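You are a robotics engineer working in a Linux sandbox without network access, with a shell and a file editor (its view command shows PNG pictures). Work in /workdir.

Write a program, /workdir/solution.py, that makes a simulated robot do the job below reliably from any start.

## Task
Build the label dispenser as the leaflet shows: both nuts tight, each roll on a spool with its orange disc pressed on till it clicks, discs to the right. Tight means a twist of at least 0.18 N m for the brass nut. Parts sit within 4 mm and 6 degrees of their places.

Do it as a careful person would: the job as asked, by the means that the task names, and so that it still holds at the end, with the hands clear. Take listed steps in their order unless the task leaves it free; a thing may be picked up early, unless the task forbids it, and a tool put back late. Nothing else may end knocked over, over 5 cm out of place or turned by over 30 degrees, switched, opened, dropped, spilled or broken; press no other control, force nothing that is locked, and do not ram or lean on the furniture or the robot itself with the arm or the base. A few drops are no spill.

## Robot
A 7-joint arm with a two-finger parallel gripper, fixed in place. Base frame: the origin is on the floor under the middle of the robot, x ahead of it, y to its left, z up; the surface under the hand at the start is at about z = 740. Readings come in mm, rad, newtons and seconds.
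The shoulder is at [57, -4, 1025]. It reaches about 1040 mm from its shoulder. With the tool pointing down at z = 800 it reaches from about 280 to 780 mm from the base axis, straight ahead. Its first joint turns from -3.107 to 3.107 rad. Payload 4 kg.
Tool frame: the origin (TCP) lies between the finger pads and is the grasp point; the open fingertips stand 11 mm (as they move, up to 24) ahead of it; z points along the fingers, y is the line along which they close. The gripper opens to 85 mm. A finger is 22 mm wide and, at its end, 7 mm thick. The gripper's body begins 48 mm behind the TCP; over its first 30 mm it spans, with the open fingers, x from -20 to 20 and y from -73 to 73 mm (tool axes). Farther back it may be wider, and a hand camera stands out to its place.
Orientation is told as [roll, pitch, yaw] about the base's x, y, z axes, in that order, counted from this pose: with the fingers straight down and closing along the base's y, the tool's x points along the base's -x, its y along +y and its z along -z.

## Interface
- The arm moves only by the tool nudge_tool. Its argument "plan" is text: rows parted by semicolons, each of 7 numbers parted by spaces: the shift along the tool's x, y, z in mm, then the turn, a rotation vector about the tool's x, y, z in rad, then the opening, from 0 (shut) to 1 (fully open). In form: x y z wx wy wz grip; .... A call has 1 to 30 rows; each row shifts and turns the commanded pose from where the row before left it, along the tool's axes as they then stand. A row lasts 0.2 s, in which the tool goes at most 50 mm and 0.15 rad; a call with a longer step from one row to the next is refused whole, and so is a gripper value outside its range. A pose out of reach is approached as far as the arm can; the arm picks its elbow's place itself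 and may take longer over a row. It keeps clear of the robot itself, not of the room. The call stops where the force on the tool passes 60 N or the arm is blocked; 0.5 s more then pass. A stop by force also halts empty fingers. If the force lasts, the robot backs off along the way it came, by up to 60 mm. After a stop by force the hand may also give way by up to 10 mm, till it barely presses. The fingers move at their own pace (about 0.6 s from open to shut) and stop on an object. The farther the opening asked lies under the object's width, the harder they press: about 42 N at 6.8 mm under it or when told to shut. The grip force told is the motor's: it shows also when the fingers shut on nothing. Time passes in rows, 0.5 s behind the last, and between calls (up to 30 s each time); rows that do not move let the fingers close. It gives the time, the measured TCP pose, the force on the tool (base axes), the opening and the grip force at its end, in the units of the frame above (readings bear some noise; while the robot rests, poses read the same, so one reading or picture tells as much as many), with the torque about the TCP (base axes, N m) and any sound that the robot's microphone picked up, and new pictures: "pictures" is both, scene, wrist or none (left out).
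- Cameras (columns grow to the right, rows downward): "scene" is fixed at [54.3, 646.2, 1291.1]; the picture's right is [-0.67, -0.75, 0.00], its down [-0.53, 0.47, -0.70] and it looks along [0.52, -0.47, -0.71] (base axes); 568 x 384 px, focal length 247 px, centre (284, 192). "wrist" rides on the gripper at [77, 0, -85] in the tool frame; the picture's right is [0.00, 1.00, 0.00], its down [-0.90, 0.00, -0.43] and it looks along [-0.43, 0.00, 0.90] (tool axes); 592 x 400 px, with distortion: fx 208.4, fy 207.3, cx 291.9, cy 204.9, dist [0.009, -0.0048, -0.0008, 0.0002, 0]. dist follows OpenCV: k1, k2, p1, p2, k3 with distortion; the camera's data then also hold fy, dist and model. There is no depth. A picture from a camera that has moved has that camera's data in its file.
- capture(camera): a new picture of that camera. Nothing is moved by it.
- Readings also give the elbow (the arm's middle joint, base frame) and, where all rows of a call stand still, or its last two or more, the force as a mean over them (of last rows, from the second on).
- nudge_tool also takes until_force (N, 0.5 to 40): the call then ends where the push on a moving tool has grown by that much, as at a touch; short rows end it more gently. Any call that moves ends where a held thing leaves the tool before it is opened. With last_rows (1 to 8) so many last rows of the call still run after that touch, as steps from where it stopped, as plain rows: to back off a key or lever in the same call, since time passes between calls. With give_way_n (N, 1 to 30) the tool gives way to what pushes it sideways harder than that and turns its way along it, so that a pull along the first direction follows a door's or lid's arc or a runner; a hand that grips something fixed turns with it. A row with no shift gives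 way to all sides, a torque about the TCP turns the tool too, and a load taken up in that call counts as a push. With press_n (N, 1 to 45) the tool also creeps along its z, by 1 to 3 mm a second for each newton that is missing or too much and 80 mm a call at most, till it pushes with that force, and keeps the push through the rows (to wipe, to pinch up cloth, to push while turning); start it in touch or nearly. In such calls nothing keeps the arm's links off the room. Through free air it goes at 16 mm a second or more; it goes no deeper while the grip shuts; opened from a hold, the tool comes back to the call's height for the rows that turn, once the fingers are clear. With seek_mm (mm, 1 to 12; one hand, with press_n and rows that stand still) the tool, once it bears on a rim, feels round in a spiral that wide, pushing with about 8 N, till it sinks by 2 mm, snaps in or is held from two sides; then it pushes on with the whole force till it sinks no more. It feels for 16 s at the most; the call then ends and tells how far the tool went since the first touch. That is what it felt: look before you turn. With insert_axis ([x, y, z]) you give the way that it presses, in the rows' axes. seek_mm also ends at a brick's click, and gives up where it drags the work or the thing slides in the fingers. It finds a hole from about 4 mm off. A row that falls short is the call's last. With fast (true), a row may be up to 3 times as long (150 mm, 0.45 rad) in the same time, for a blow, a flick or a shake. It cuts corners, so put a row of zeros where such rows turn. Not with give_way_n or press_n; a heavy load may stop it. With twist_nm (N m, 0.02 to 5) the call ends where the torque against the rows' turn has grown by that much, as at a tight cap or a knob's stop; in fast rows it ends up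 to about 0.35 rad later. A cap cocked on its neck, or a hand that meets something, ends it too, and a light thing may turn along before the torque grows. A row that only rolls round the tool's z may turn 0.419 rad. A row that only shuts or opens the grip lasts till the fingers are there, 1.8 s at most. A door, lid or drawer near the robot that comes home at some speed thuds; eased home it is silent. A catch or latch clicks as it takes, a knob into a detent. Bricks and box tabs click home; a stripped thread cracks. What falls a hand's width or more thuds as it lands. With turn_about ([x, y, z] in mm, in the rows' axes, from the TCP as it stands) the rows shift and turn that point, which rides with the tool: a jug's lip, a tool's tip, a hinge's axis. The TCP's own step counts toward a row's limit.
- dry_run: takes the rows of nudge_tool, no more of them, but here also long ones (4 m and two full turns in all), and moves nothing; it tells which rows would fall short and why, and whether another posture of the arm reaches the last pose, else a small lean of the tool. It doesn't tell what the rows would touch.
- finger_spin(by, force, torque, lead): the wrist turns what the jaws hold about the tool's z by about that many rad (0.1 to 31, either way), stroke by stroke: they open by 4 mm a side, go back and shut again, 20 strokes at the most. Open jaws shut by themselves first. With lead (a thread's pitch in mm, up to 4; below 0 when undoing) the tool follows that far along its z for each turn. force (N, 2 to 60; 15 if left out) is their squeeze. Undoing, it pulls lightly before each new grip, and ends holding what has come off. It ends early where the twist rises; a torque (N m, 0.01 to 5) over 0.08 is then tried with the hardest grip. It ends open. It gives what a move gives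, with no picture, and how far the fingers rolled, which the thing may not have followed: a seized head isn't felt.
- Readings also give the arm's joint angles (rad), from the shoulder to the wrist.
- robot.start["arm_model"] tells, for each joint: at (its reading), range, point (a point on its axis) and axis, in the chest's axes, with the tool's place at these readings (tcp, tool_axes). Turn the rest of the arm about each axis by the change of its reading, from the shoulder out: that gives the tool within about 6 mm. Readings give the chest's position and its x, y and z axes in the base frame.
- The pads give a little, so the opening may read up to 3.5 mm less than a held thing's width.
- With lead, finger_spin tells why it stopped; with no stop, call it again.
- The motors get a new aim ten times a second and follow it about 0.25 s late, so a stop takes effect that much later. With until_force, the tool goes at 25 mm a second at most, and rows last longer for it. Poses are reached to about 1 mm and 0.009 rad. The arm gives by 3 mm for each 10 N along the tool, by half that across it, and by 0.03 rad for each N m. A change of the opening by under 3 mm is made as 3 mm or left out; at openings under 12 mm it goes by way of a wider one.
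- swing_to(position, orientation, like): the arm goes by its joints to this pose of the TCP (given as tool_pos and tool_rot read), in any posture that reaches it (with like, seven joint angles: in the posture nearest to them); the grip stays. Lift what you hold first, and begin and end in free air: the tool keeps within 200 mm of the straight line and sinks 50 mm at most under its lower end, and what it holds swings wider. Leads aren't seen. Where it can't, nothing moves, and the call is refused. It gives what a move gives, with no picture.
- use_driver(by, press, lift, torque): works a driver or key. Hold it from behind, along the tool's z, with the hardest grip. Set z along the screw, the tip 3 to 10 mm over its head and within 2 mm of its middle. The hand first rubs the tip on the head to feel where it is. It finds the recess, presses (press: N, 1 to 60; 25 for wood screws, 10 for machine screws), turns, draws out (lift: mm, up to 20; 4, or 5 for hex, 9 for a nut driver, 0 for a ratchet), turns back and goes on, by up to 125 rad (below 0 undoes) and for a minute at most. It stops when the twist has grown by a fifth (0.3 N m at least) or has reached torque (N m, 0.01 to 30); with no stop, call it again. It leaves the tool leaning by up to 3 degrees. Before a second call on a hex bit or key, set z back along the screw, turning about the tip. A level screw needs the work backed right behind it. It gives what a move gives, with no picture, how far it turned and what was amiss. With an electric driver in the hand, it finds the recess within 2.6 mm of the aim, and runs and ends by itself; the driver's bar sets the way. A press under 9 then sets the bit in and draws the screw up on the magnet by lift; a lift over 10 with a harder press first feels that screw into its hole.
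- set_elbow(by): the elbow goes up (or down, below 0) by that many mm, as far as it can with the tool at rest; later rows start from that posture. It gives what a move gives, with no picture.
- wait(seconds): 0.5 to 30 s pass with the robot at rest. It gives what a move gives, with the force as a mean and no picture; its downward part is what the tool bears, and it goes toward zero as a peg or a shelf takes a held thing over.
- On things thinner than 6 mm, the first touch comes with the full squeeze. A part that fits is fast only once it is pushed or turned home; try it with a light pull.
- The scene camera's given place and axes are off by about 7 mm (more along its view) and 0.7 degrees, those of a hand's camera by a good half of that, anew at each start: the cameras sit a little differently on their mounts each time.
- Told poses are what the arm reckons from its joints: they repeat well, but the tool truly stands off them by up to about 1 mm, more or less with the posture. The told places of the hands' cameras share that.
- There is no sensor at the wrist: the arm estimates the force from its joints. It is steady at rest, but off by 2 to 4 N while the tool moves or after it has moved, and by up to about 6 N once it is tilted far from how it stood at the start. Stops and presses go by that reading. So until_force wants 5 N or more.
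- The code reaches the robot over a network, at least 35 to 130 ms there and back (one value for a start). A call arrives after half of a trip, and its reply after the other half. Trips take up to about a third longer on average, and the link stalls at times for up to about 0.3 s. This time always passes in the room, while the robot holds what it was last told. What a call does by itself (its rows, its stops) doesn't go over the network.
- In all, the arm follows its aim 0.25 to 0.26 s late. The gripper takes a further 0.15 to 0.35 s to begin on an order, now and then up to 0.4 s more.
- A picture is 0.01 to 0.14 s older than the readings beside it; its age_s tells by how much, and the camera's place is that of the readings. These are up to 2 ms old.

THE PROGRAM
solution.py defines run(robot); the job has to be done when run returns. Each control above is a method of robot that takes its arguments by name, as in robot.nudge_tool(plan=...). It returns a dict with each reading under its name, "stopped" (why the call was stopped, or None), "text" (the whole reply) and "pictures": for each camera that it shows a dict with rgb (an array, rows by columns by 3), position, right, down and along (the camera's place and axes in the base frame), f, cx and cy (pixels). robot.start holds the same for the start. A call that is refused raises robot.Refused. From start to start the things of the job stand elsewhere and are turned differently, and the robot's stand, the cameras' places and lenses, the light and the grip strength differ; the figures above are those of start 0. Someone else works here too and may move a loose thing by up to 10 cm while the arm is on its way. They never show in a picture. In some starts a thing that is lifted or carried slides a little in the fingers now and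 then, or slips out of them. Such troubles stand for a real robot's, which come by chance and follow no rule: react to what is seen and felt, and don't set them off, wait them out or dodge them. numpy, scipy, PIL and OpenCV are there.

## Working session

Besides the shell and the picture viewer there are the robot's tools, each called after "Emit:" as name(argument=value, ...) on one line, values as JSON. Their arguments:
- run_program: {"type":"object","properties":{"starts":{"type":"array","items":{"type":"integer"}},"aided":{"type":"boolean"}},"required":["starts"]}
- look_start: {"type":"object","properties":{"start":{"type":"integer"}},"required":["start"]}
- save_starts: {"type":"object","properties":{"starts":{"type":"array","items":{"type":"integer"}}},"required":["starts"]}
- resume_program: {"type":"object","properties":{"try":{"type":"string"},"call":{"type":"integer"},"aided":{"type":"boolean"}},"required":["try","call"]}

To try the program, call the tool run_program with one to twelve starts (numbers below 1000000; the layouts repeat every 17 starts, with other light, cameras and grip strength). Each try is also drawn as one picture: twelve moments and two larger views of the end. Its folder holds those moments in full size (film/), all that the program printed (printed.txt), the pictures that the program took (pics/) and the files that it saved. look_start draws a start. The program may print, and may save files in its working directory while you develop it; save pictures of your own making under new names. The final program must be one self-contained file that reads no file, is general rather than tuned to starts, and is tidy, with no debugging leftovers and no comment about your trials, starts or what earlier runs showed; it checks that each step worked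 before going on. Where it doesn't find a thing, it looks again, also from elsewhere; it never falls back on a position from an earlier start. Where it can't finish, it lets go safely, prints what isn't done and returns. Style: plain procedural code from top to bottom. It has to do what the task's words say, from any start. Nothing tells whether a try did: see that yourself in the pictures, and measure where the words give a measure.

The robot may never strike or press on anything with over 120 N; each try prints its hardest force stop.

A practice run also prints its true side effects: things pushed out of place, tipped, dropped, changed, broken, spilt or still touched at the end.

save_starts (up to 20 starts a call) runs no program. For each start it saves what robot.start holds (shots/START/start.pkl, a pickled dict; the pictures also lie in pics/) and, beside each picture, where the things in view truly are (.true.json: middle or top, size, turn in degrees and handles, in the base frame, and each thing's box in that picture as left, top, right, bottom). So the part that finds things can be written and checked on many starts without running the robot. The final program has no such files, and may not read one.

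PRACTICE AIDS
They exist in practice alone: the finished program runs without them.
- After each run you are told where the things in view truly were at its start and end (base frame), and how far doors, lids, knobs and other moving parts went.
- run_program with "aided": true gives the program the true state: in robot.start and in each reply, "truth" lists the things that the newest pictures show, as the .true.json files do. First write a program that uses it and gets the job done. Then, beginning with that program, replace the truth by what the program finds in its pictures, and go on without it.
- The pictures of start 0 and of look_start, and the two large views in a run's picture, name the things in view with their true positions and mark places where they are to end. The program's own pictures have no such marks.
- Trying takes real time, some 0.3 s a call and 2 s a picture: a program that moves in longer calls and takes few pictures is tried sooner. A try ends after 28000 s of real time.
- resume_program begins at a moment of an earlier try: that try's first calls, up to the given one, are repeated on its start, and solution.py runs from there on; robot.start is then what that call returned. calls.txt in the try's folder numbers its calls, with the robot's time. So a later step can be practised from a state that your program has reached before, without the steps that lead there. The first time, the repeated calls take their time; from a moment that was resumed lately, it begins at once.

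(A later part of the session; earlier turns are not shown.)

```bash
cd /workdir && cat src/c_vision.py src/d_search.py
```

```text
# ---------------------------------------------------------------- pictures

GAMMA = 2.2


def fingertip(width):
    """How far the fingertips stand ahead of the TCP at an opening."""
    return 24 - 13 * (max(width - 5, 0) / 80) ** 2.3


def hand_boxes(width):
    """The hand as boxes (low corner, high corner) in the tool frame: fingers first."""
    half, tip = width / 2, fingertip(width)
    boxes = []
    for side in (-1, 1):
        for x, y0, y1, z0, z1 in ((11, half, half + 7.5, tip - 9, tip), (11, half, half + 14, tip - 38, tip - 9),
                                  (19, half + 2, half + 27, tip - 55, tip - 34),
                                  (19, half, 52 + half / 2, -95, tip - 55)):
            boxes.append(((-x, min(side * y0, side * y1), z0), (x, max(side * y0, side * y1), z1)))
    return boxes + [((-20, -40, -80), (20, 40, -48)), ((-56, -40, -135), (40, 40, -80)),
                    ((40, -22, -135), (100, 22, -82)), ((-45, -48, -200), (84, 48, -135)),
                    ((-48, -48, -350), (48, 48, -200))]


def corners(low, high):
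    return np.array([(x, y, z) for x in (low[0], high[0]) for y in (low[1], high[1]) for z in (low[2], high[2])])


def told_pose(picture):
    T = pose(picture["position"])
    u, _, vt = np.linalg.svd(np.stack([picture["right"], picture["down"], picture["along"]], 1))
    T[:3, :3] = u @ vt
    return T


def make_view(picture, width=None):
    """A picture made ready for fitting; width is the opening, for the hand's camera."""
    view = dict(picture, told=told_pose(picture), on_hand=width is not None)
    view["light"] = cv2.GaussianBlur((picture["rgb"].astype(np.float32) + 10) ** GAMMA, (0, 0), 0.6)
    view["log"] = np.log(view["light"]) / GAMMA
    free = np.zeros(picture["rgb"].shape[:2], np.float32)
    free[3:-3, 3:-3] = 1
    if view["on_hand"]:
        view["tool"] = view["told"] @ inv(S["eye"])
        for box in hand_boxes(width)[:9]:
            hull = cv2.convexHull(np.int32(project(view, apply(view["tool"], corners(*box)))))
            cv2.fillConvexPoly(free, hull, 0)
        free = cv2.erode(free, np.ones((5, 5), np.uint8))
    view["free"] = free
    return view


def camera(view):
    return view["told"] @ S["mount"] if view["on_hand"] else view["told"]


def project(view, points, lens=None):
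    p = apply(inv(camera(view) if lens is None else lens), points)
    depth = np.maximum(p[..., 2], 0.4 * np.hypot(p[..., 0], p[..., 1]) + 1e-6)
    x, y = p[..., 0] / depth, p[..., 1] / depth
    k1, k2, p1, p2, _ = view.get("dist", np.zeros(5))
    r2 = x * x + y * y
    grow = 1 + k1 * r2 + k2 * r2 * r2
    column = view["f"] * (x * grow + 2 * p1 * x * y + p2 * (r2 + 2 * x * x)) + view["cx"] - 0.5
    row = view.get("fy", view["f"]) * (y * grow + p1 * (r2 + 2 * y * y) + 2 * p2 * x * y) + view["cy"] - 0.5
    return np.stack([column, row], -1)


def sample(image, pixels):
    flat = pixels.astype(np.float32).reshape(len(pixels), -1, 2)
    values = cv2.remap(image, flat[..., 0], flat[..., 1], cv2.INTER_LINEAR, borderMode=cv2.BORDER_REPLICATE)
    return values.reshape(pixels.shape[:-1] + image.shape[2:])


# ---------------------------------------------------------------- fitting a shape to pictures

def placed(model, T):
    return [(name, T @ local) for name, local in model]


def scan(view, model, T, reach, others):
    """The model's visible edge points, and the picture's edge strength across each, in half pixels."""
    edges = outline(placed(model, T), camera(view)[:3, 3], others)
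    if len(edges):
        edges = edges[sample(view["free"], project(view, edges[:, :3])) > 0.9]
    if len(edges) < 4:
        return None
    at = project(view, edges[:, :3])
    along = project(view, edges[:, :3] + 0.2 * edges[:, 3:]) - at
    along /= np.linalg.norm(along, axis=1, keepdims=True) + 1e-9
    normal = along[:, ::-1] * (1, -1)
    steps = np.arange(-2 * reach - 2, 2 * reach + 3) / 2
    across = at[:, None] + steps[:, None] * normal[:, None]
    strip = sample(view["light"], across[:, :, None] + np.array([-1.5, 0, 1.5])[:, None] * along[:, None, None])
    askew, strip = ((strip[:, 2:-2, 2] - strip[:, 2:-2, 0]) ** 2).mean(2) / 9, strip.mean(2)
    slope = np.sqrt(((strip[:, 2:] - strip[:, :-2]) ** 2).mean(2))
    before, slope, after = slope[:, :-2], slope[:, 1:-1], slope[:, 2:]
    contrast = slope / (GAMMA * strip[:, 2:-2].mean(2)) * sample(view["free"], across[:, 2:-2])
    peak = (slope >= before) & (slope > after) & (contrast > 0.4 * cv2.dilate(contrast, np.ones((1, 11), np.uint8)))
    strength = peak * np.clip(contrast - 0.016, 0, None) / (contrast + 0.02) / (1 + (5 * askew / (slope ** 2 + 1e-6)) ** 2)
    offset = steps[2:-2] + 0.25 * (after - before) / np.maximum(2 * slope - before - after, 1e-6)
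    return dict(view=view, points=apply(inv(T), edges[:, :3]), at=at, normal=normal, strength=strength, offset=offset)


def nudged(T, frame, by):
    return frame @ pose(by[:3], by[3:]) @ inv(frame) @ T


def misfit(scans, T, mount=None):
    """How far, in pixels, the scanned points lie from where they were scanned when the model is at T."""
    return np.concatenate([((project(s["view"], apply(T, s["points"]), None if mount is None else s["view"]["told"] @ mount)
                             - s["at"]) * s["normal"]).sum(1) for s in scans])


def nearest_edges(scans, near):
    strength, offset = (np.vstack([s[key] for s in scans]) for key in ("strength", "offset"))
    best = (strength * np.exp(-0.5 * (offset / near) ** 2)).argmax(1)
    rows = np.arange(len(best))
    return offset[rows, best], strength[rows, best]


def solve(residual, count, weight, scale):
    """Robust least squares; the unknowns are in units of their expected spread."""
    r = residual(np.zeros(count))
    J = np.stack([(residual(0.01 * e) - r) / 0.01 for e in np.eye(count)], 1)
    x = np.zeros(count)
    for soft in (4, 2, 1, 1, 1, 1):
        w = weight / (1 + ((r + J @ x) / (scale * soft)) ** 2) ** 2
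        x = -np.linalg.solve(J.T @ (J * w[:, None]) + np.eye(count), J.T @ (w * r))
    return x


def fit(views, model, T, spread, frame=None, others=(), reach=10):
    """Moves the model from T onto the pictures' edges. spread says how far it may shift along and turn
    about the axes of frame. Gives the pose and the share of its outline that was seen there."""
    frame = pose(T[:3, 3]) if frame is None else frame
    spread = np.array(spread, float)
    ways = np.diag(spread)[spread > 0]
    dice = np.random.default_rng(0)
    for stage, span in enumerate((reach, 3, 2, 2)):
        scans = [s for s in (scan(view, model, T, span, others) for view in views) if s]
        if not scans:
            return T, 0.0
        if stage == 3 or not len(ways):
            offset, strength = nearest_edges(scans, 0.8)
            return T, float(((abs(offset) < 0.9) & (strength > 0.15)).sum() / (len(offset) + 4))
        if stage == 0:
            J = np.stack([misfit(scans, nudged(T, frame, 0.01 * way)) / 0.01 for way in ways])
            strength = np.vstack([s["strength"] for s in scans]).astype(np.float32)
            keep = dice.permutation(len(strength))[:400]
            tries = dice.uniform(-1, 1, (3000, len(ways)))
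            for blur in (1.5, 1.2, 0.9, 0.7, 0.6):
                bell = np.exp(-0.5 * (np.arange(-8, 9) / 2 / blur) ** 2).astype(np.float32)
                worth = np.max([b * np.roll(np.pad(strength[keep], ((0, 0), (9, 9))), k - 8, 1)
                                for k, b in enumerate(bell)], 0)
                index = np.clip(np.round(2 * tries @ J[:, keep]).astype(int) + 2 * span + 9, 0, worth.shape[1] - 1)
                score = worth[np.arange(len(keep)), index].mean(1) - 0.015 * (tries ** 2).mean(1)
                best = tries[np.argsort(-score)[:40]]
                jitter = 0.5 * blur * np.linalg.cholesky(inv(J @ J.T / J.shape[1] + 9 * np.eye(len(ways))))
                tries = np.vstack([best, np.repeat(best, 30, 0) + dice.normal(size=(1200, len(ways))) @ jitter.T])
            T = nudged(T, frame, best[0] @ ways)
        else:
            offset, strength = nearest_edges(scans, span / 2.5)
            step = solve(lambda x: misfit(scans, nudged(T, frame, x @ ways)) - offset, len(ways), strength, 0.7)
            T = nudged(T, frame, step @ ways)


# ---------------------------------------------------------------- searching a picture for a part

def single(name):
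    return [(name, np.eye(4))]


BASE = [("base", np.eye(4)), ("slots", np.eye(4))] + [("stud", pose((x, STUD_Y, 0))) for x in (-STUD_X, STUD_X)]
ROD = [("rod", pose(turn=np.pi / 2 * Y))]
RACK = [("rest", pose((x, 0, 0))) for x in (-75, 75)]
UNIT = [("spool", np.eye(4)), ("roll", pose(ROLL_SEAT * Z)), ("disc", pose(DISC_SEAT * Z))]

# Colours as ranges of (red less green, red and green less blue, brightness less the picture's median), in logs.
GREY = ((-0.15, 0.12), (-0.17, 0.2), (-0.3, 1.6))
BLACK = ((-0.17, 0.12), (-0.2, 0.17), (-3.0, -0.2))
WOOD = ((0.1, 0.38), (0.17, 0.62), (-1.0, 0.6))
ORANGE = ((0.38, 0.9), (0.42, 1.5), (-0.8, 0.7))
LABELS = {"red": ((0.52, 1.2), (0.25, 0.72), (-0.8, 0.6)), "yellow": ((0.0, 0.35), (0.65, 1.7), (-0.7, 0.7)),
          "blue": ((-0.8, -0.12), (-1.1, -0.33), (-0.6, 0.7))}

# Per kind: its model, its colours, and the angle after which it looks the same again (0: round).
# A unit is a spool with its roll and disc.
KINDS = {
    "base": (BASE, [((-0.3, -0.02), (-0.45, -0.08), (-1.2, 0.4))], 2 * np.pi),
    "plate": (single("plate"), [GREY], 2 * np.pi),
    "bar": (single("bar"), [GREY], np.pi),
    "nut": (single("nut"), [((0.0, 0.35), (0.45, 1.6), (-1.1, 1.1))], 0),
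    "rubber rod": (ROD, [BLACK], np.pi),
    "steel rod": (ROD, [GREY], np.pi),
    "rack": (RACK, [WOOD], np.pi),
    "holder": (single("holder"), [WOOD], np.pi),
    "spool": (single("spool"), [BLACK], 0),
    "disc": (single("disc"), [ORANGE], 0),
    **{name + " roll": (single("roll"), [colour], 0) for name, colour in LABELS.items()},
    **{name + " unit": (UNIT, [colour, ORANGE], 0) for name, colour in LABELS.items()},
}


def sort_of(kind):
    return kind.split()[-1]


def likeness(view, kind):
    """Per pixel, how well the picture has a colour of the kind, from 0 to 1."""
    if kind not in view:
        red, green, blue = np.moveaxis(cv2.GaussianBlur(view["log"], (0, 0), 0.8), 2, 0)
        bright = (red + green + blue) / 3
        values = (red - green, (red + green) / 2 - blue, bright - np.median(bright[view["free"] > 0]))
        view[kind] = view["free"] * np.max([np.prod([np.clip(1 + np.minimum(value - low, high - value) / 0.12, 0, 1)
                                                     for value, (low, high) in zip(values, colour)], 0)
                                            for colour in KINDS[kind][1]], 0)
    return view[kind]


def colour_share(views, kind, T, others=()):
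    """How much of the part's top has its colour."""
    model = KINDS[kind][0]
    tops, good, seen = top_points(placed(model, T)), 0, 1
    for view in views:
        pixels = project(view, tops)
        shown = ~hidden(tops, camera(view)[:3, 3], [*placed(model, T), *others])
        good += sample(likeness(view, kind), pixels) @ shown
        seen += sample(view["free"], pixels) @ shown
    return float(good / seen)


def search(view, kind, lying, middle, half, count):
    """(score, pose) for the likeliest poses of a kind of part within half of middle. lying is its pose at the origin;
    it is tried at every place and yaw."""
    model, _, period = KINDS[kind]
    cell = 2.0 if view["on_hand"] else 4.0
    edges = outline(placed(model, lying), (0, 0, 1300.0))
    edges = edges[np.random.default_rng(0).permutation(len(edges))[:110]]
    tops = top_points(placed(model, lying))[:20]
    radius = np.hypot(edges[:, 0], edges[:, 1]).max()
    yaws = np.arange(0, period + 0.01 if abs(lying[2, 2]) > 0.999 else 2 * np.pi, cell * max(0.025, 1.8 / radius))
    margin = int(radius / cell) + 2
    size = 2 * int(half / cell) + 1
    axis = (np.arange(size + 2 * margin) - margin - size // 2) * cell
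    x, y = np.meshgrid(middle[0] + axis, middle[1] + axis)
    layers = {}
    for height in {round(z / 5) * 5 for z in np.r_[edges[:, 2], tops[:, 2]]}:
        pixels = project(view, np.stack([x, y, height + 0 * x], -1))
        image = sample(view["log"], pixels)
        dx, dy = (cv2.Sobel(image, -1, *order, scale=1 / 8) for order in ((1, 0), (0, 1)))
        a, b = (dx * dx - dy * dy).mean(2), (2 * dx * dy).mean(2)
        power = np.hypot(a, b) + 1e-9
        gain = sample(view["free"], pixels) / (power + 0.03 * np.sqrt(power) + 0.0003)
        layers[height] = (cv2.GaussianBlur(a * gain, (0, 0), 0.8), cv2.GaussianBlur(b * gain, (0, 0), 0.8),
                          sample(likeness(view, kind), pixels))

    def window(point, which):
        column, row = np.round(point[:2] / cell).astype(int) + margin
        return layers[round(point[2] / 5) * 5][which][row:row + size, column:column + size]

    best, best_yaw = np.zeros((size, size), np.float32), np.zeros((size, size))
    for yaw in yaws:
        spin = pose(turn=yaw * Z)
        score = np.zeros((size, size), np.float32)
        for point, twice in zip(apply(spin, edges[:, :3]), 2 * (np.arctan2(edges[:, 4], edges[:, 3]) + yaw)):
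            cv2.scaleAdd(window(point, 0), -np.cos(twice), score, score)
            cv2.scaleAdd(window(point, 1), -np.sin(twice), score, score)
        score *= 0.15 + sum(window(point, 2) for point in apply(spin, tops)) / len(tops)
        best_yaw[score > best] = yaw
        best = np.maximum(best, score)
    found = []
    while len(found) < count and best.max() > 0:
        row, column = np.unravel_index(best.argmax(), best.shape)
        T = pose((x[0, column + margin], y[row + margin, 0], 0), best_yaw[row, column] * Z)
        found.append((best.max() / len(edges), T @ lying))
        covered = (apply(T, edges[:, :3])[:, :2] - middle[:2]) / cell + size // 2
        cv2.fillConvexPoly(best, cv2.convexHull(np.int32(covered)), 0)
        cv2.circle(best, (int(column), int(row)), int(12 / cell), 0, -1)
    return found
```

```bash
cd /workdir && cat src/e_motion.py src/f_find.py
```

```text
# ---------------------------------------------------------------- moving the arm

OPEN = 85.0
OVERHEAD = TABLE + 95           # above all the job's parts
WRIST = 310.0                   # from the wrist's middle joint to the TCP
NEAREST, FARTHEST = 262.0, 710.0  # the wrist's useful distances from the shoulder


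class Trouble(Exception):
    """A step did not work; it may be tried again."""


class Unfinished(Exception):
    """The job cannot be finished."""


def note(reply):
    S["reply"], S["width"] = reply, reply["gripper_width"]
    S["tool"] = pose(reply["tool_pos"], Rotation.from_euler("xyz", reply["tool_rot"]).as_rotvec()) @ pose(turn=np.pi * Y)
    S["aim"] = S["tool"]
    S["clicked"] |= "snap" in reply["text"] or "click" in reply["text"]
    return reply


def hand(place, azimuth, lean=(0, 0, 0)):
    """The tool pointing down with its camera toward azimuth, then turned by lean."""
    return pose(place, lean) @ pose(turn=azimuth * Z) @ pose(turn=np.pi * X)


def lean_and_azimuth(T):
    lean = between(-Z, T[:3, 2])
    return lean, heading(apply(pose(turn=-lean), T[:3, 0]))


def arm_to(T):
    """From the shoulder to the wrist, with the tool at T."""
    return T[:3, 3] - WRIST * T[:3, 2] - S["shoulder"]


def outward(place):
    return heading(place - S["shoulder"])


def turned_about(T, pivot, turn):
    return pose(pivot, turn) @ pose(-np.array(pivot)) @ T


def within_reach(T, pivot):
    """T, leant about pivot as little as it takes for the arm to get there."""
    for _ in range(120):
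        arm = arm_to(T)
        if norm(arm) <= FARTHEST:
            break
        T = turned_about(T, pivot, 0.01 * np.cross(level(heading(arm)), Z))
    return T


def glide(start, goal, stride=45.0, roll=None):
    """Poses for a straight move that begins and ends softly."""
    (lean0, azimuth0), (lean1, azimuth1) = lean_and_azimuth(start), lean_and_azimuth(goal)
    roll = wrap(azimuth1 - azimuth0) if roll is None else roll
    length = max(norm(goal[:3, 3] - start[:3, 3]) / stride, np.hypot(norm(lean1 - lean0), roll) / 0.13)
    steps = np.ones(int(np.ceil(length)) + 1 if length > 0.3 else 1)
    steps[[0, -1]] = 0.5
    return [hand(start[:3, 3] + k * (goal[:3, 3] - start[:3, 3]), azimuth0 + k * roll, lean0 + k * (lean1 - lean0))
            for k in np.cumsum(steps) / steps.sum()]


def nudge(poses, opening=None, **options):
    """Takes the tool through the poses, with one opening or one for each. Tells whether there was no stop."""
    openings = np.clip(np.broadcast_to(S["opening"] if opening is None else opening, len(poses)), 0, OPEN)
    S["opening"] = float(openings[-1])
    for first in range(0, len(poses), 30):
        some = poses[first:first + 30]
        steps = [inv(a) @ b for a, b in zip([S["aim"], *some], some)]
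        rows = [" ".join(f"{v:.4f}" for v in (*step[:3, 3], *turn_of(step), width / OPEN))
                for step, width in zip(steps, openings[first:])]
        reply = note(S["robot"].nudge_tool(plan="; ".join(rows), **options))
        if S["held"] and S["opening"] == 0 and S["width"] < S["gripped width"] - 5:
            part, S["held"] = S["held"], None
            log('DROP', part['kind']); S['robot'].wait(seconds=1.5); pic(part['kind'].split()[-1])
            raise Trouble(f"the {part['kind']} slipped out of the fingers")
        if reply["stopped"] or "stopped in row" in reply["text"]:
            return False
        miss = inv(some[-1]) @ S["tool"]
        if norm(miss[:3, 3]) < 1.2:          # the arm scatters about its aim: follow only the mean
            S["aim"] = some[-1] @ pose(0.3 * miss[:3, 3], 0.5 * turn_of(miss))
    return True


def off(T):
    """How far the tool is from T, with a turn counted at 100 mm from the TCP."""
    return max(norm(T[:3, 3] - S["aim"][:3, 3]), 100 * norm(turn_of(inv(T) @ S["aim"])))


def move(T, opening=None, within=15.0):
    """A straight move through free air, corrected until the tool is that near to T."""
    for _ in range(4):
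        if not nudge(glide(S["aim"], T), opening):
            raise Trouble("the arm was stopped on its way")
        if off(T) < within:
            return
    if off(T) > within + 2:
        raise Trouble("the arm does not reach its aim")


def set_fingers(opening):
    nudge([S["aim"]], opening)


def overhead(T):
    """T, raised until the hand and what it holds pass over everything."""
    points = [corners(*box) for box in hand_boxes(S["opening"])]
    if S["held"]:
        points.append(features(placed(KINDS[S["held"]["kind"]][0], S["in hand"]), "edges")[:, :3])
    return shifted(T, max(OVERHEAD - apply(T, np.vstack(points))[:, 2].min(), 0) * Z)


def lift_elbow():
    arm, upper = arm_to(S["tool"]), np.array(S["reply"]["elbow"]) - S["shoulder"]
    if abs(upper @ level(heading(arm) + np.pi / 2)) > 70:
        note(S["robot"].set_elbow(by=200))


def travel(goal, opening=None):
    """Up, across and down to goal, rolling the way that the last joint allows."""
    start = S["aim"]
    begin, end = overhead(start), overhead(goal)
    roll = wrap(lean_and_azimuth(goal)[1] - lean_and_azimuth(start)[1])
    now = lean_and_azimuth(start)[1] - heading(arm_to(start))
    joint = S["reply"]["joint angles"][6]
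    then = joint + wrap(now - joint) + roll - wrap(heading(arm_to(goal)) - heading(arm_to(start)))
    if abs(then) > np.pi:
        roll -= 2 * np.pi * np.sign(then)
    poses = glide(start, begin, 25.0) + [overhead(T) for T in glide(begin, end, 40.0, roll)]
    for i, T in enumerate(poses):
        arm = arm_to(T)
        flat = norm(arm[:2])
        allowed = np.clip(flat, np.sqrt(max(NEAREST ** 2 - arm[2] ** 2, 0)), np.sqrt((FARTHEST + 8) ** 2 - arm[2] ** 2))
        poses[i] = shifted(T, (allowed - flat) * level(heading(arm)))
    if not nudge(poses, opening):
        raise Trouble("the arm was stopped on its way")
    lift_elbow()
    if off(end) > 15:
        move(end)
    if off(goal) > 5:
        move(goal)


def lower(T, beyond=0.0, step=2.5, force=6):
    """Sinks slowly to T and a little beyond, stopping at a touch. Gives the height left above T."""
    nudge(glide(S["aim"], shifted(T, -beyond * Z), step), until_force=force)
    return S["tool"][2, 3] - T[2, 3]


def rise(by, opening=None):
    move(shifted(S["aim"], by * Z), opening, within=25)


def look():
    return make_view(S["robot"].capture(camera="wrist")["pictures"]["wrist"], S["width"])


def look_over(place, height, azimuth=None):
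    """A picture from over a place on the table."""
    place = np.array([place[0], place[1], TABLE])
    T = within_reach(hand(place + height * Z, outward(place) if azimuth is None else azimuth), place)
    travel(T, None if S["held"] else OPEN)
    return look()


# ---------------------------------------------------------------- the base and the camera's mount

def base_in(view, middle, half):
    """The base's pose in a picture, its back away from the robot, or None."""
    for _, T in search(view, "base", pose(TABLE * Z), middle, half, 3):
        if T[:3, 1] @ (T[:3, 3] - S["shoulder"]) < 0:
            T = T @ pose(turn=np.pi * Z)
        T, quality = fit([view], BASE, T, (8, 8, 6, 0.015, 0.015, 0.04))
        if quality > 0.4 and colour_share([view], "base", T) > 0.4:
            return T
    return None


def calibrate(views, T):
    """Finds how the camera sits on the hand from views of the base. Gives the base's pose."""
    spread = np.array([5, 5, 5, 0.02, 0.02, 0.02, 10, 10, 0.05])

    def changed(x):
        by = x * spread
        return nudged(T, pose(T[:3, 3]), (by[6], by[7], 0, 0, 0, by[8])), S["mount"] @ pose(by[:3], by[3:6])

    whole = [view for view in views if sees(view, T[:3, 3], 130)]
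    each = [fit([view], BASE, T, (12, 12, 8, 0.02, 0.02, 0.03), reach=18) for view in whole]
    scans = [scan(view, BASE, own, 2, ()) for view, (own, quality) in zip(whole, each) if quality > 0.35]
    if len(scans) < 2:
        raise Trouble("the base is not seen well enough")
    for near in (4.0, 3.0, 2.5, 1.5, 1.0, 1.0):
        offset, strength = nearest_edges(scans, near)
        T, S["mount"] = changed(solve(lambda x: misfit(scans, *changed(x)) - offset, 9, strength, near / 2))
        scans = [s for s in (scan(view, BASE, T, 5, ()) for view in views) if s]
    return T


# ---------------------------------------------------------------- finding the loose parts

def sees(view, place, within=260):
    """Whether a place lies in the open, and that near to the spot the camera looks at."""
    return norm((place - aim_of(view))[:2]) < within and sample(view["free"], project(view, [place]))[0] > 0.9


def aim_of(view):
    eye, along = view["told"][:3, 3], view["told"][:3, 2] - 0.15 * view["told"][:3, 1]
    return eye + along * (TABLE - eye[2]) / min(along[2], -0.3)


def pieces_of(part):
    return placed(KINDS[part["kind"]][0], part["T"])


def around(place, but=None, within=260):
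    """The pieces of the known parts near a place."""
    return [piece for part in S["parts"] if part is not but and part is not S["held"]
            for piece in pieces_of(part) if norm(piece[1][:3, 3] - place) < within]


def judge(views, kind, T, others, play=4.0, reach=5):
    """Fits a part that rests on something. Gives its pose and a score for its outline and colour."""
    model, _, period = KINDS[kind]
    if kind == "spool":
        T, quality = fit(views, model, T, (play, play, 5, 0.33, 0.33, 0), pose(apply(T, 12 * Z)), others, 14)
        T, quality = fit(views, model, T, (2, 2, 2, 0.06, 0.06, 0), pose(apply(T, 12 * Z)), others, 4)
    else:
        spin = 0.01 * play if period or T[2, 2] < 0.9 else 0
        T, quality = fit(views, model, T, (play, play, 0, 0, 0, spin), others=others, reach=reach)
    return T, quality * colour_share(views, kind, T, others)


def overlap(kind, T, others, depth):
    """The share of a part's surface that would lie more than depth inside one of the other pieces."""
    skin = features(placed(KINDS[kind][0], T), "skin")
    deep = skin[:, :3] - depth * skin[:, 3:]
    return max([inside(name, apply(inv(at), deep)).mean() for name, at in others], default=0)


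def clashes(kind, T, others):
    return overlap(kind, T, others, 2.5) > 0.03


def candidates(views, kind, count, but=None, middle=None, half=230, older=()):
    """(score, pose) for the free places where the views show something like the part as it is laid out, best first.
    The older views help to judge them."""
    lying = pose((TABLE + {"rod": 17, "spool": 4}.get(sort_of(kind), 0)) * Z)
    found, tried = [], []
    for view in views:
        for _, T in search(view, kind, lying, aim_of(view) if middle is None else middle, half, count + 2):
            near = [v for v in (*views, *older) if v is view or sees(v, T[:3, 3])]
            others = around(T[:3, 3], but)
            if any(abs(inv(old) @ T - np.eye(4)).max() < 2 and old[:3, 0] @ T[:3, 0] > 0.99 for old in tried):
                continue
            tried.append(T)
            if colour_share(near, kind, T, others) > 0.4 and not clashes(kind, T, others):
                found.append(judge(near, kind, T, others)[::-1])
    return sorted(found, key=lambda entry: -entry[0])


def add_part(kind, T, on=None):
    S["parts"].append(dict(kind=kind, T=T, on=on, strayed=False))
    return S["parts"][-1]


def forget(*gone):
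    S["parts"] = [part for part in S["parts"] if not any(part is other for other in gone)]


def parts(kind):
    return [part for part in S["parts"] if part["kind"] == kind]


def find_steel_rod(views):
    """The bright rod is faint, so it is first sought on the rack, beside the rubber rod."""
    for rubber in parts("rubber rod"):
        tries = []
        for side in (-1, 1):
            T = rubber["T"] @ pose(44 * side * Y)
            rack = rubber["T"] @ pose((0, 22 * side, -17))
            near = [view for view in views if sees(view, T[:3, 3])]
            tries.append((colour_share(near, "rack", rack, pieces_of(rubber) + placed(ROD, T)), T, rack, near))
        share, T, rack, near = max(tries, key=lambda entry: entry[0])
        if share > 0.5:
            add_part("rack", rack)
            T, score = judge(near, "steel rod", T, around(T[:3, 3]), 3.0)
            if score > 0.2:
                add_part("steel rod", T)


SURE = 0.4
WANTED = {"red roll": 1, "yellow roll": 1, "blue roll": 1, "disc": 3, "nut": 2, "spool": 3, "holder": 1,
          "plate": 4, "bar": 1, "rubber rod": 1, "steel rod": 1}


def missing():
    return [kind for kind, count in WANTED.items() if len(parts(kind)) < count]


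def take_stock(views, older=()):
    """Adds the missing parts that the views show to the known parts."""
    for kind in missing():
        if kind == "steel rod" and not parts("rack"):
            find_steel_rod([*views, *older])
        if kind in missing():
            for score, T in candidates(views, kind, WANTED[kind], older=older):
                if kind in missing() and score > SURE and not clashes(kind, T, around(T[:3, 3])):
                    add_part(kind, T)
                    log('found', kind, xyz(T), round(score, 2))


# ---------------------------------------------------------------- finding a part that has fallen or been moved

# The turns from upright in which a part may come to rest, on the table or leaning on other parts.
RESTS = {"plate": np.outer((0, 0.5, -0.5, 1.05, -1.05, 1.57, -1.57), Y),
         "bar": (0 * Y, 0.12 * Y, 0.25 * Y, 0.8 * X, 1.57 * X), "rod": np.outer((0, 0.12, 0.25), Y),
         "nut": np.outer((0, 0.7, 1.57, 2.4, 3.14), Y), "roll": np.outer((0, 0.7, 1.57), Y),
         "disc": np.outer((0, 0.35, 0.7, 1.3, 2.6, 3.14), Y), "spool": np.outer((0.3, 0.9, 1.57, 2.0), Y),
         "unit": np.outer((0.3, 1.2, 1.57, 1.95, 2.85), Y)}


def points_of(kind, T):
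    return features(placed(KINDS[kind][0], T), "edges")[:, :3]


def middle_of(kind, T):
    points = points_of(kind, np.eye(4))
    return apply(T, (points.min(0) + points.max(0)) / 2)


def guesses(view, kind, middle, half, lifts):
    """(score, pose) for the ways in which the view suggests that a part lies, that far above the table."""
    found = []
    for turn in RESTS[sort_of(kind)]:
        lying = pose(turn=turn)
        lying[:3, 3] = *-middle_of(kind, lying)[:2], TABLE - points_of(kind, lying)[:, 2].min()
        for lift in lifts:
            for score, T in search(view, kind, shifted(lying, lift * Z), middle, half, 3):
                others = around(T[:3, 3])
                borne = lift == 0 or overlap(kind, shifted(T, -15 * Z), others, 0) > 0
                if borne and not clashes(kind, shifted(T, 6 * Z), others):
                    found.append((score, T))
    return found


def settle(views, kind, T):
    """Fits a part that may lie anyhow. Gives a score for its outline and colour, and its pose."""
    x, y, z = np.ptp(points_of(kind, np.eye(4)), axis=0)
    turns = np.minimum(0.3, 22 / np.hypot((y, x, x), (z, z, y))) * (sort_of(kind) != "rod", 1, KINDS[kind][2] > 0)
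    others = around(T[:3, 3])
    for share, reach in ((1, 12), (0.4, 5)):
        frame = pose(middle_of(kind, T), turn_of(T))
        T, quality = fit(views, KINDS[kind][0], T, share * np.r_[7, 7, 7, turns], frame, others, reach)
    if points_of(kind, T)[:, 2].min() < TABLE - 4 or clashes(kind, T, others):
        return 0.0, T
    return quality * colour_share(views, kind, T, others), T


def best_of(found, count):
    return sorted(found, key=lambda entry: -entry[0])[:count]
```

```bash
cd /workdir && cat src/g_grips.py src/h_skills.py
```

```text
# ---------------------------------------------------------------- choosing a grip

ROUND = np.arange(0, 2 * np.pi, np.pi / 24)

# Per kind: the width between the fingers, the room they get beside it, the spot that they grip (toward the camera,
# up) and the lowest they may reach in the part's frame, the camera's azimuths, and the hand's tilts in degrees.
GRIPS = {
    "plate": (14.0, 9, (0, 44), 29, (np.pi / 2, -np.pi / 2), (0, 10, 18, 26, 34, 42, 50)),
    "bar": (20.0, 10, (10, 8), 1.8, (0, np.pi), (20,)),
    "nut": (29.4, 10, (0, 9.5), 3, ROUND, (0, 7, 14, 20)),
    "rod": (10.0, 10, (4, 0), -7.5, (0, np.pi), (14, 22)),
    "spool": (24.4, 12, (0, 28), 15, ROUND, (0, 12, 24, 36, 46)),
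    "roll": (51.6, 11, (0, 27), 13, ROUND, (0, 12, 22, 32, 42, 50)),
    "disc": (57.0, 10, (0, 15), 5.5, ROUND, (0, 8, 16, 24)),
    "unit": (51.6, 15, (0, 28.5), 13.5, ROUND, (58, 62, 66)),
    "press": (16.0, 0, (11, 17), 17, ROUND, (6, 14, 22, 30)),
}


def grip_data(part):
    return GRIPS[part["kind"].split()[-1]]


def grips(part):
    """Tool poses in the part's frame, in sets that the part's symmetry makes alike."""
    width, _, (out, up), low, azimuths, tilts = grip_data(part)
    for tilt in np.radians(tilts):
        depth = (up - low - 11 * np.sin(tilt)) / np.cos(tilt)
        alike = [hand(out * level(a) + up * Z, a, tilt * np.cross(level(a), Z)) @ pose((depth - fingertip(width)) * Z)
                 for a in azimuths]
        if "rod" in part["kind"]:
            alike = [pose(turn=roll * X) @ G for G in alike for roll in (0, -0.12, 0.12, -0.24, 0.24)]
        yield from [[G] for G in alike] if part["kind"] == "plate" else [alike]


def map_ground():
    """How far each 10 mm cell of the table lies from the ground between the robot and the job's parts.
    Whatever else stands on the table stands beyond that ground."""
    unknown = np.ones((260, 260), np.uint8)
    for part in S["parts"]:
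        points = np.vstack([features(pieces_of(part), "edges")[:, :2], S["shoulder"][:2]])
        cv2.fillConvexPoly(unknown, cv2.convexHull(np.int32(points / 10 + 130)), 0)
    S["ground"] = 10 * cv2.distanceTransform(unknown, cv2.DIST_L2, 5)


def arm_strain(T):
    """How near the arm comes to its limits with the tool at T and the elbow up."""
    arm = arm_to(T)
    reach = norm(arm)
    if not NEAREST <= reach <= FARTHEST + 1:
        return np.inf
    side = level(heading(arm) + np.pi / 2)
    forearm = apply(pose(turn=np.arccos((reach ** 2 + 314 ** 2 - 421 ** 2) / (2 * 314 * reach)) * side), arm / reach)
    bend = np.arccos(np.clip(forearm @ T[:3, 2], -1, 1))
    swivel = np.arctan2(T[:3, 2] @ side, T[:3, 2] @ np.cross(side, forearm))
    lean, azimuth = lean_and_azimuth(T)
    roll = abs(wrap(azimuth - heading(arm)))
    return (1.5 * norm(lean) + 0.3 * roll + 20 * max(roll - 2.2, 0) + 40 * max(bend - 1.8, 0) + 5 * max(0.35 - bend, 0)
            + 6 * max(abs(swivel) - 1.9, 0) + 0.02 * max(reach - 680, 0))


def obstacle_points(place, but):
    pieces = around(place, but, 400)
    points = np.vstack([features(pieces, "edges")[:, :3], features(pieces, "skin")[:, :3]]) if pieces else np.zeros((0, 3))
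    points = points[(np.linalg.norm(points - place, axis=1) < 230) & (points[:, 2] > TABLE + 3)]
    return points[np.unique(np.int32(points // 4), axis=0, return_index=True)[1]]


def room(T, opening, points):
    """The least gap between the points and the hand as it is lowered to T."""
    boxes = np.array(hand_boxes(opening), np.float32)
    tips = np.vstack([apply(T, corners(*box)) for box in boxes])
    points = points[points[:, 2] > tips[:, 2].min() - 12]
    local = np.float32(np.vstack([apply(inv(T), points - rise * Z) for rise in (0, 15, 35)]))
    gaps = [20.0, tips[64:, 2].min() - TABLE - 3]
    for i, (low, high) in enumerate(boxes):
        outside = np.maximum(low - local, local - high)
        outside = outside[outside.max(1) < 20]
        if len(outside):
            gap = np.linalg.norm(np.maximum(outside, 0), axis=1) + np.minimum(outside.max(1), 0)
            gaps.append(gap.min() - (3 if i >= 8 else 0))
    return min(gaps)


def exposure(T):
    """How far the hand reaches out over unknown ground, low down."""
    tips = np.vstack([apply(T, corners(*box)) for box in hand_boxes(40)[3:]])
    cells = np.clip(np.int32(tips[:, :2] / 10 + 130), 0, 259)
    return max(0, (S["ground"][cells[:, 1], cells[:, 0]] - 0.4 * (tips[:, 2] - TABLE)).max())


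def easiest(tools, opening, points, pivot):
    """(cost, index) of the easiest of the tool poses. The hand may lean about the pivot to get there."""
    rough = []
    for T in tools:
        leant = within_reach(T, pivot)
        rough.append((arm_strain(leant) + 40 * norm(turn_of(inv(T) @ leant)) + 0.08 * exposure(leant), leant))
    best = (np.inf, 0)
    for index in np.argsort([cost for cost, _ in rough]):
        cost, T = rough[index]
        if cost < best[0]:
            gap = room(T, opening, points)
            best = min(best, (cost + (12 * np.exp(-gap / 3) if gap > 0 else 25 - 3 * gap), index))
    return best


def choose_grip(part, aim):
    """(cost, grip, grips alike) for taking the part from where it is to aim."""
    width, spare = grip_data(part)[:2]
    here, there = obstacle_points(part["T"][:3, 3], part), obstacle_points(aim[:3, 3], part)
    best = (np.inf, None, None)
    for alike in grips(part):
        cost, index = easiest([part["T"] @ G for G in alike], width + spare, here, part["T"][:3, 3])
        if cost < best[0]:
            cost += easiest([aim @ G for G in alike], width + 4, there, aim[:3, 3])[0]
            if cost < best[0]:
                best = (cost, alike[index], alike)
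    return best


# ---------------------------------------------------------------- keeping track

def load_of(anchor):
    return [part for part in S["parts"] if part["on"] is anchor]


def move_anchor(anchor, T):
    """Notes a new pose for the base or the holder, and so for all that stands on it."""
    change = T @ inv(anchor["T"])
    for part in [anchor, *load_of(anchor)]:
        part["T"] = change @ part["T"]


def follow(view, anchor, play):
    """Fits the base or the holder anew, up to play from where it was."""
    old = anchor["T"]
    model = [(name, inv(old) @ T) for part in [anchor, *load_of(anchor)] for name, T in pieces_of(part)]
    others = pieces_of(S["held"]) if S["held"] else []
    new, quality = fit([view], model, old, (play, play, 0, 0, 0, 0.003 * play), others=others, reach=int(3 + 2 * play))
    log('follow', anchor['kind'], xyz(new) - xyz(old), round(quality, 2))
    if quality < 0.3:
        raise Trouble(f"the {anchor['kind']} is not where it was")
    move_anchor(anchor, new)


def least_score(kind):
    return 0.2 if kind == "steel rod" else 0.33


def seen_again(view, part):
    """Fits a loose part where it was, or else seeks it close by. Tells whether the view shows it."""
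    kind, place = part["kind"], part["T"][:3, 3]
    T, score = judge([view], kind, part["T"], around(place, part))
    log('again', kind, xyz(T) - xyz(part['T']), round(score, 2))
    if score < SURE:
        other_score, other = (candidates([view], kind, 1, part, place, 130) or [(0, None)])[0]
        log('sought', round(other_score, 2), None if other is None else xyz(other))
        if other_score > max(SURE, score + 0.1):
            T, score = other, other_score
    if score > least_score(kind):
        part["T"] = T
    return score > least_score(kind)


def vantage(part, grip):
    """A pose for looking at a part, turned as the grip is."""
    length = np.ptp(features(KINDS[part["kind"]][0], "edges")[:, :3], axis=0).max()
    T = part["T"] @ grip @ pose((-20, 0, -45 - 0.3 * length))
    return within_reach(overhead(T), part["T"][:3, 3])


def alike_poses(a, b, kind, within):
    """Whether two poses of a part put its outline in the same place."""
    if KINDS[kind][2] == 0:
        points = np.array([(0, 0, 0), (0, 0, 50)])
    else:
        points = features(KINDS[kind][0], "edges")[:, :3]
    return np.linalg.norm(apply(a, points) - apply(b, points), axis=1).max() < within


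# ---------------------------------------------------------------- taking and placing

def approach(part, aim):
    """Brings the open fingers to just above the part, making sure on the way that it is still there.
    Gives the grip and the grips alike."""
    kind, (width, spare) = part["kind"], grip_data(part)[:2]
    for _ in range(5):
        cost, grip, alike = choose_grip(part, aim)
        if grip is None:
            raise Trouble(f"the {kind} is out of reach")
        log('take', kind, xyz(part['T']), 'cost', round(cost, 1), 'tilt', round(np.degrees(norm(lean_and_azimuth(part['T'] @ grip)[0]))))
        before = part["T"]
        travel(vantage(part, grip), OPEN)
        if not seen_again(look(), part):
            raise Trouble(f"the {kind} is not where it was")
        if not alike_poses(before, part["T"], kind, 6):
            continue
        T = within_reach(part["T"] @ grip, part["T"][:3, 3])
        top = obstacle_points(T[:3, 3], None)
        top = top[np.linalg.norm(top[:, :2] - T[:2, 3], axis=1) < 70, 2].max()
        move(overhead(T), width + spare)
        move(shifted(T, (top + 6 - apply(T, corners(*hand_boxes(width)[0]))[:, 2].min()) * Z), within=1.5)
        close, score = judge([look()], kind, part["T"], around(T[:3, 3], part), 2.0)
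        log('close', xyz(close) - xyz(part['T']), round(score, 2))
        if score > 0.6 * least_score(kind) and alike_poses(close, part["T"], kind, 4):
            part["T"] = close
            return grip, alike
    raise Trouble(f"the {kind} does not stay in its place")


def take(part, aim):
    """Grips the part in a way that suits its aim."""
    grip, alike = approach(part, aim)
    left = lower(within_reach(part["T"] @ grip, part["T"][:3, 3]), step=5)
    log('left', round(left, 1), 'off', round(off(part["T"] @ grip), 1))
    if left > 2.5:
        raise Trouble(f"the fingers met something at the {part['kind']}")
    set_fingers(0)
    if not -4 < S["width"] - grip_data(part)[0] < 2:
        raise Trouble(f"the {part['kind']} is not between the fingers")
    in_hand = inv(grip)
    in_hand[[0, 2], 3] = (inv(S["tool"]) @ part["T"])[[0, 2], 3]
    S.update({"held": part, "grip": grip, "alike": alike, "in hand": in_hand, "gripped width": S["width"]})
    part.update(on=None, home=part["T"])


def in_fingers(view, spread):
    """The held part's pose in the tool frame as the view shows it, and how well it is seen."""
    tool = view["tool"]
    spot = tool @ pose((fingertip(S["width"]) - 10) * Z)
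    T, quality = fit([view], KINDS[S["held"]["kind"]][0], tool @ S["in hand"], spread, spot, reach=4 + int(2 * spread[2]))
    change = inv(spot) @ T @ inv(tool @ S["in hand"]) @ spot
    log('   in hand', S['held']['kind'], change[:3, 3], round(np.degrees(turn_of(change))[1], 1), round(quality, 2))
    return inv(tool) @ T, quality


def check_hold(view):
    """Finds out whether the held part has slid in the fingers, and where to."""
    still, quality = in_fingers(view, (1, 0.4, 0, 0, 0, 0.003))
    slid, slid_quality = in_fingers(view, (7, 0.6, 7, 0, 0.12, 0.005))
    if slid_quality > quality + 0.12 or not alike_poses(still, S["in hand"], S["held"]["kind"], 1.5):
        log('SLID')
        still = slid
    S["in hand"] = still
    S["held"]["T"] = view["tool"] @ still


def bring(anchor, place, gap):
    """Carries the held part to gap above its place on the anchor, checks both by picture, and lines them up.
    Gives the tool's pose with the part in its place."""
    aim = anchor["T"] @ place
    points = obstacle_points(aim[:3, 3], S["held"])
    index = easiest([aim @ G for G in S["alike"]], S["width"] + 6, points, aim[:3, 3])[1]
    twin = S["alike"][index] @ inv(S["grip"])
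    over = shifted(within_reach(aim @ twin @ inv(S["in hand"]), aim[:3, 3]), (gap + 12) * Z)
    if off(over) < 15:
        move(over)
    else:
        travel(over)
    view = look()
    check_hold(view)
    follow(view, anchor, 2.0)
    aim = anchor["T"] @ place
    seat = within_reach(aim @ twin @ inv(S["in hand"]), aim[:3, 3])
    move(shifted(seat, gap * Z), within=0.6)
    return seat


def insert(anchor, place, depth, caught):
    """Sets the held part into its place, depth below the opening's rim. Where it stops higher than caught above
    that place, it feels for the opening, then lifts, looks and tries again."""
    for _ in range(3):
        seat = bring(anchor, place, depth + 5)
        left = lower(seat, 4.0)
        log('seated', round(left, 2))
        if left > 2.5:
            left = lower(seat, 4.0, force=10)
            log('pushed', round(left, 2))
        if left > caught:
            nudge([S["aim"]], press_n=9, seek_mm=4, insert_axis=(-S["aim"][2, :3]).tolist())
            left = S["tool"][2, 3] - seat[2, 3]
            log('sought', round(left, 2), S['tool'][:2, 3] - seat[:2, 3])
        if left <= caught:
            return
        move(shifted(seat, (depth + 17) * Z))
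    raise Trouble(f"the {S['held']['kind']} does not go in")


def let_go(spare=6):
    """Opens the fingers a little and draws them up and clear."""
    part = S["held"]
    part["T"] = S["tool"] @ S["in hand"]
    set_fingers(S["gripped width"] + spare)
    S["held"] = None
    rise(35)


def confirm(part, anchor, place):
    """Checks by picture that the part lies in its place, and notes it there."""
    kind, near = part["kind"], (anchor["T"] @ place)[:3, 3]
    travel(within_reach(overhead(S["tool"] @ pose((-20, 0, -25))), near), OPEN)
    view = look()
    follow(view, anchor, 6.0)
    aim, model, others = anchor["T"] @ place, KINDS[kind][0], around(near, part)
    snug, quality = fit([view], model, aim, (1.5, 1.5, 1, 0, 0, 0.01), others=others, reach=4)
    loose, loose_quality = fit([view], model, aim, (6, 6, 6, 0.07, 0.07, 0.05), others=others, reach=12)
    log('confirm', kind, (inv(aim) @ snug)[:3, 3], round(quality, 2), '|', (inv(aim) @ loose)[:3, 3], np.degrees(turn_of(inv(aim) @ loose)), round(loose_quality, 2))
    if loose_quality > quality + 0.12 and not alike_poses(loose, aim, kind, 4):
        part["T"] = loose
        raise Trouble(f"the {kind} sits askew")
    if quality < 0.25:
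        raise Trouble(f"the {kind} is not in its place")
    part.update(T=aim, on=anchor)


def handiest(kind, aim):
    """The loose part of a kind that is easiest to take to aim."""
    loose = [part for part in parts(kind) if part["on"] is None or kind == "unit" and part["on"] is not S["base"]]
    if not loose:
        raise Trouble(f"no {kind} is in sight")
    return min(loose, key=lambda part: choose_grip(part, aim)[0])


def fit_part(kind, anchor, place, depth, caught):
    """Takes a part of a kind and sets it into its place on the anchor."""
    part = handiest(kind, anchor["T"] @ place)
    take(part, anchor["T"] @ place)
    insert(anchor, place, depth, caught)
    let_go()
    confirm(part, anchor, place)
    return part


# ---------------------------------------------------------------- the nuts

NUT_CLEAR = 39.0        # the opening that lets the fingers swing round a nut
TIGHT = 0.18            # N m; the pads slip over the nut's flutes before they can do the thread harm


def stroke_poses(nut, count):
    """The tool's poses along one clockwise stroke on a nut, and the stroke's angle. Upright, the camera keeps to the
    side, away from the leaflet; where the arm is too short for that, the hand leans back and swings round the nut."""
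    centre = nut["T"][:3, 3]
    for tilt in np.radians((0, 10, 13, 16, 19, 22)):
        azimuth, sweep = (outward(centre), 1.5) if tilt else (heading(S["base"]["T"][:3, 1]) - 1.65, 2.0)
        depth = (5.5 - 11 * np.sin(tilt)) / np.cos(tilt) - fingertip(GRIPS["nut"][0])
        T = hand(centre + 9.5 * Z, azimuth, tilt * np.cross(level(azimuth), Z)) @ pose(depth * Z)
        poses = [turned_about(T, centre, angle * Z) for angle in np.linspace(sweep / 2, -sweep / 2, count)]
        if max(norm(arm_to(T)) for T in poses) < FARTHEST + 4:
            break
    return poses, sweep


def straddle(nut):
    """Sets the open fingers down round a nut on its stud."""
    T = stroke_poses(nut, 6)[0][-1]
    travel(within_reach(overhead(T @ pose((-20, 0, -40))), nut["T"][:3, 3]), OPEN)
    follow(look(), S["base"], 8.0)
    T = stroke_poses(nut, 6)[0][-1]
    move(shifted(T, 30 * Z), NUT_CLEAR)
    move(shifted(T, 15 * Z), within=1.0)
    if lower(T) > 2.5:
        raise Trouble("the fingers met something at the nut")


def screw(nut, turns):
    """Turns the nut between the fingers down, stroke by stroke."""
    for _ in range(round(turns * 2 * np.pi / stroke_poses(nut, 6)[1])):
        poses, sweep = stroke_poses(nut, 6)
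        nudge([S["aim"]] + poses[-2::-1] + poses, [NUT_CLEAR] * 6 + [0] * 6, fast=True)
        log('stroke', S["reply"]["wrist_torque"][2], S["reply"]["force"], S["width"])
        if abs(S["width"] - GRIPS["nut"][0]) > 3:
            raise Trouble("the nut is not between the fingers")
        nut["T"] = shifted(nut["T"], -min(PITCH * sweep / (2 * np.pi), nut["T"][2, 3] - TABLE - NUT_SEAT) * Z)
    set_fingers(NUT_CLEAR)


def holding_twist(nut):
    """The twist with which the nut resists the fingers. Single readings are rough, so the highest of several short
    turns are set against those of the same turns with open fingers."""
    poses = stroke_poses(nut, 21)[0]
    highest = []
    for opening in (NUT_CLEAR, 0):
        nudge([poses[16], poses[12], poses[12]], [NUT_CLEAR, NUT_CLEAR, opening], fast=True)
        twists = []
        for T in poses[13:]:
            nudge([T], fast=True)
            twists.append(S["reply"]["wrist_torque"][2])
        log('twists', opening, np.array(twists))
        highest.append(np.mean(sorted(twists)[-3:]))
    set_fingers(NUT_CLEAR)
    return highest[1] - highest[0]


def turns_left(nut):
    return (nut["T"][2, 3] - TABLE - NUT_SEAT) / PITCH


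def run_down(nut):
    """Turns a nut down to half a turn short of the bar."""
    straddle(nut)
    screw(nut, turns_left(nut) - 0.5)
    pic('nut')
    rise(35)


def tighten(nut):
    straddle(nut)
    screw(nut, turns_left(nut) + 0.4)
    for turns in (0.3, 0.3, 0.6, 1, 2, 3):
        twist = holding_twist(nut)
        log('holding', round(twist, 2))
        if twist >= TIGHT:
            pic('nut')
            rise(35)
            x = STUD_X * np.sign((inv(S["base"]["T"]) @ nut["T"])[0, 3])
            return confirm(nut, S["base"], pose((x, STUD_Y, NUT_SEAT)))
        screw(nut, turns)
    raise Trouble("the nut does not get tight")


# ---------------------------------------------------------------- the spools

def note_seated_spools():
    holder = parts("holder")[0]
    for spool in parts("spool"):
        flange = apply(inv(holder["T"]) @ spool["T"], 10 * Z)
        if spool["T"][2, 2] > 0.995 and min(norm(flange - (x, 0, HOLE_FLOOR + 10)) for x in HOLES) < 3.5:
            spool.update(T=holder["T"] @ pose((*flange[:2], HOLE_FLOOR)), on=holder)


def seat_spools():
    """Stands each loose spool in a free hole of the holder."""
    holder = parts("holder")[0]
    while any(spool["on"] is None for spool in parts("spool")):
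        taken = [(inv(holder["T"]) @ part["T"])[0, 3] for part in load_of(holder)]
        free = [x for x in HOLES if all(abs(x - other) > 20 for other in taken)]
        loose = [spool["T"][:3, 3] for spool in parts("spool") if spool["on"] is None]
        x = max(free, key=lambda x: min(norm(apply(holder["T"], x * X) - place) for place in loose))
        fit_part("spool", holder, pose((x, 0, HOLE_FLOOR)), 8, 3)


def press_disc(disc, holder, place):
    """Pushes the disc down with a fingertip on either side of the spool's pin, till it clicks."""
    home = holder["T"] @ place
    tools = [home @ G for alike in grips(dict(kind="press")) for G in alike]
    T = tools[easiest(tools, GRIPS["press"][0], obstacle_points(home[:3, 3], disc), home[:3, 3])[1]]
    T = within_reach(T, home[:3, 3])
    travel(shifted(T, 25 * Z), GRIPS["press"][0])
    move(shifted(T, 18 * Z), within=1.0)
    log('touch', lower(T))
    for force in (30, 40):
        if not S["clicked"]:
            log('press', force, lower(T, 16.0, 2.0, force), S['clicked'])
    rise(35)
    if not S["clicked"]:
        raise Trouble("the disc does not click")
    confirm(disc, holder, place)


def load_spool(colour):
    """Puts a roll and a disc on the foremost spool, which makes a unit of the three."""
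    attempt(seat_spools)
    holder = parts("holder")[0]
    spool = min(parts("spool"), key=lambda spool: (inv(S["base"]["T"]) @ spool["T"])[1, 3])
    place = inv(holder["T"]) @ spool["T"]
    roll = attempt(fit_part, colour + " roll", holder, place @ pose(ROLL_SEAT * Z), 54, 20)
    S["clicked"] = False
    disc = attempt(fit_part, "disc", holder, place @ pose((DISC_SEAT + 1.5) * Z), 23, 12)
    attempt(press_disc, disc, holder, place @ pose(DISC_SEAT * Z))
    forget(spool, roll, disc)
    add_part("unit", holder["T"] @ place, holder)
    for kind, change in (("spool", -1), (colour + " roll", -1), ("disc", -1), ("unit", 1)):
        S["wanted"][kind] += change
```

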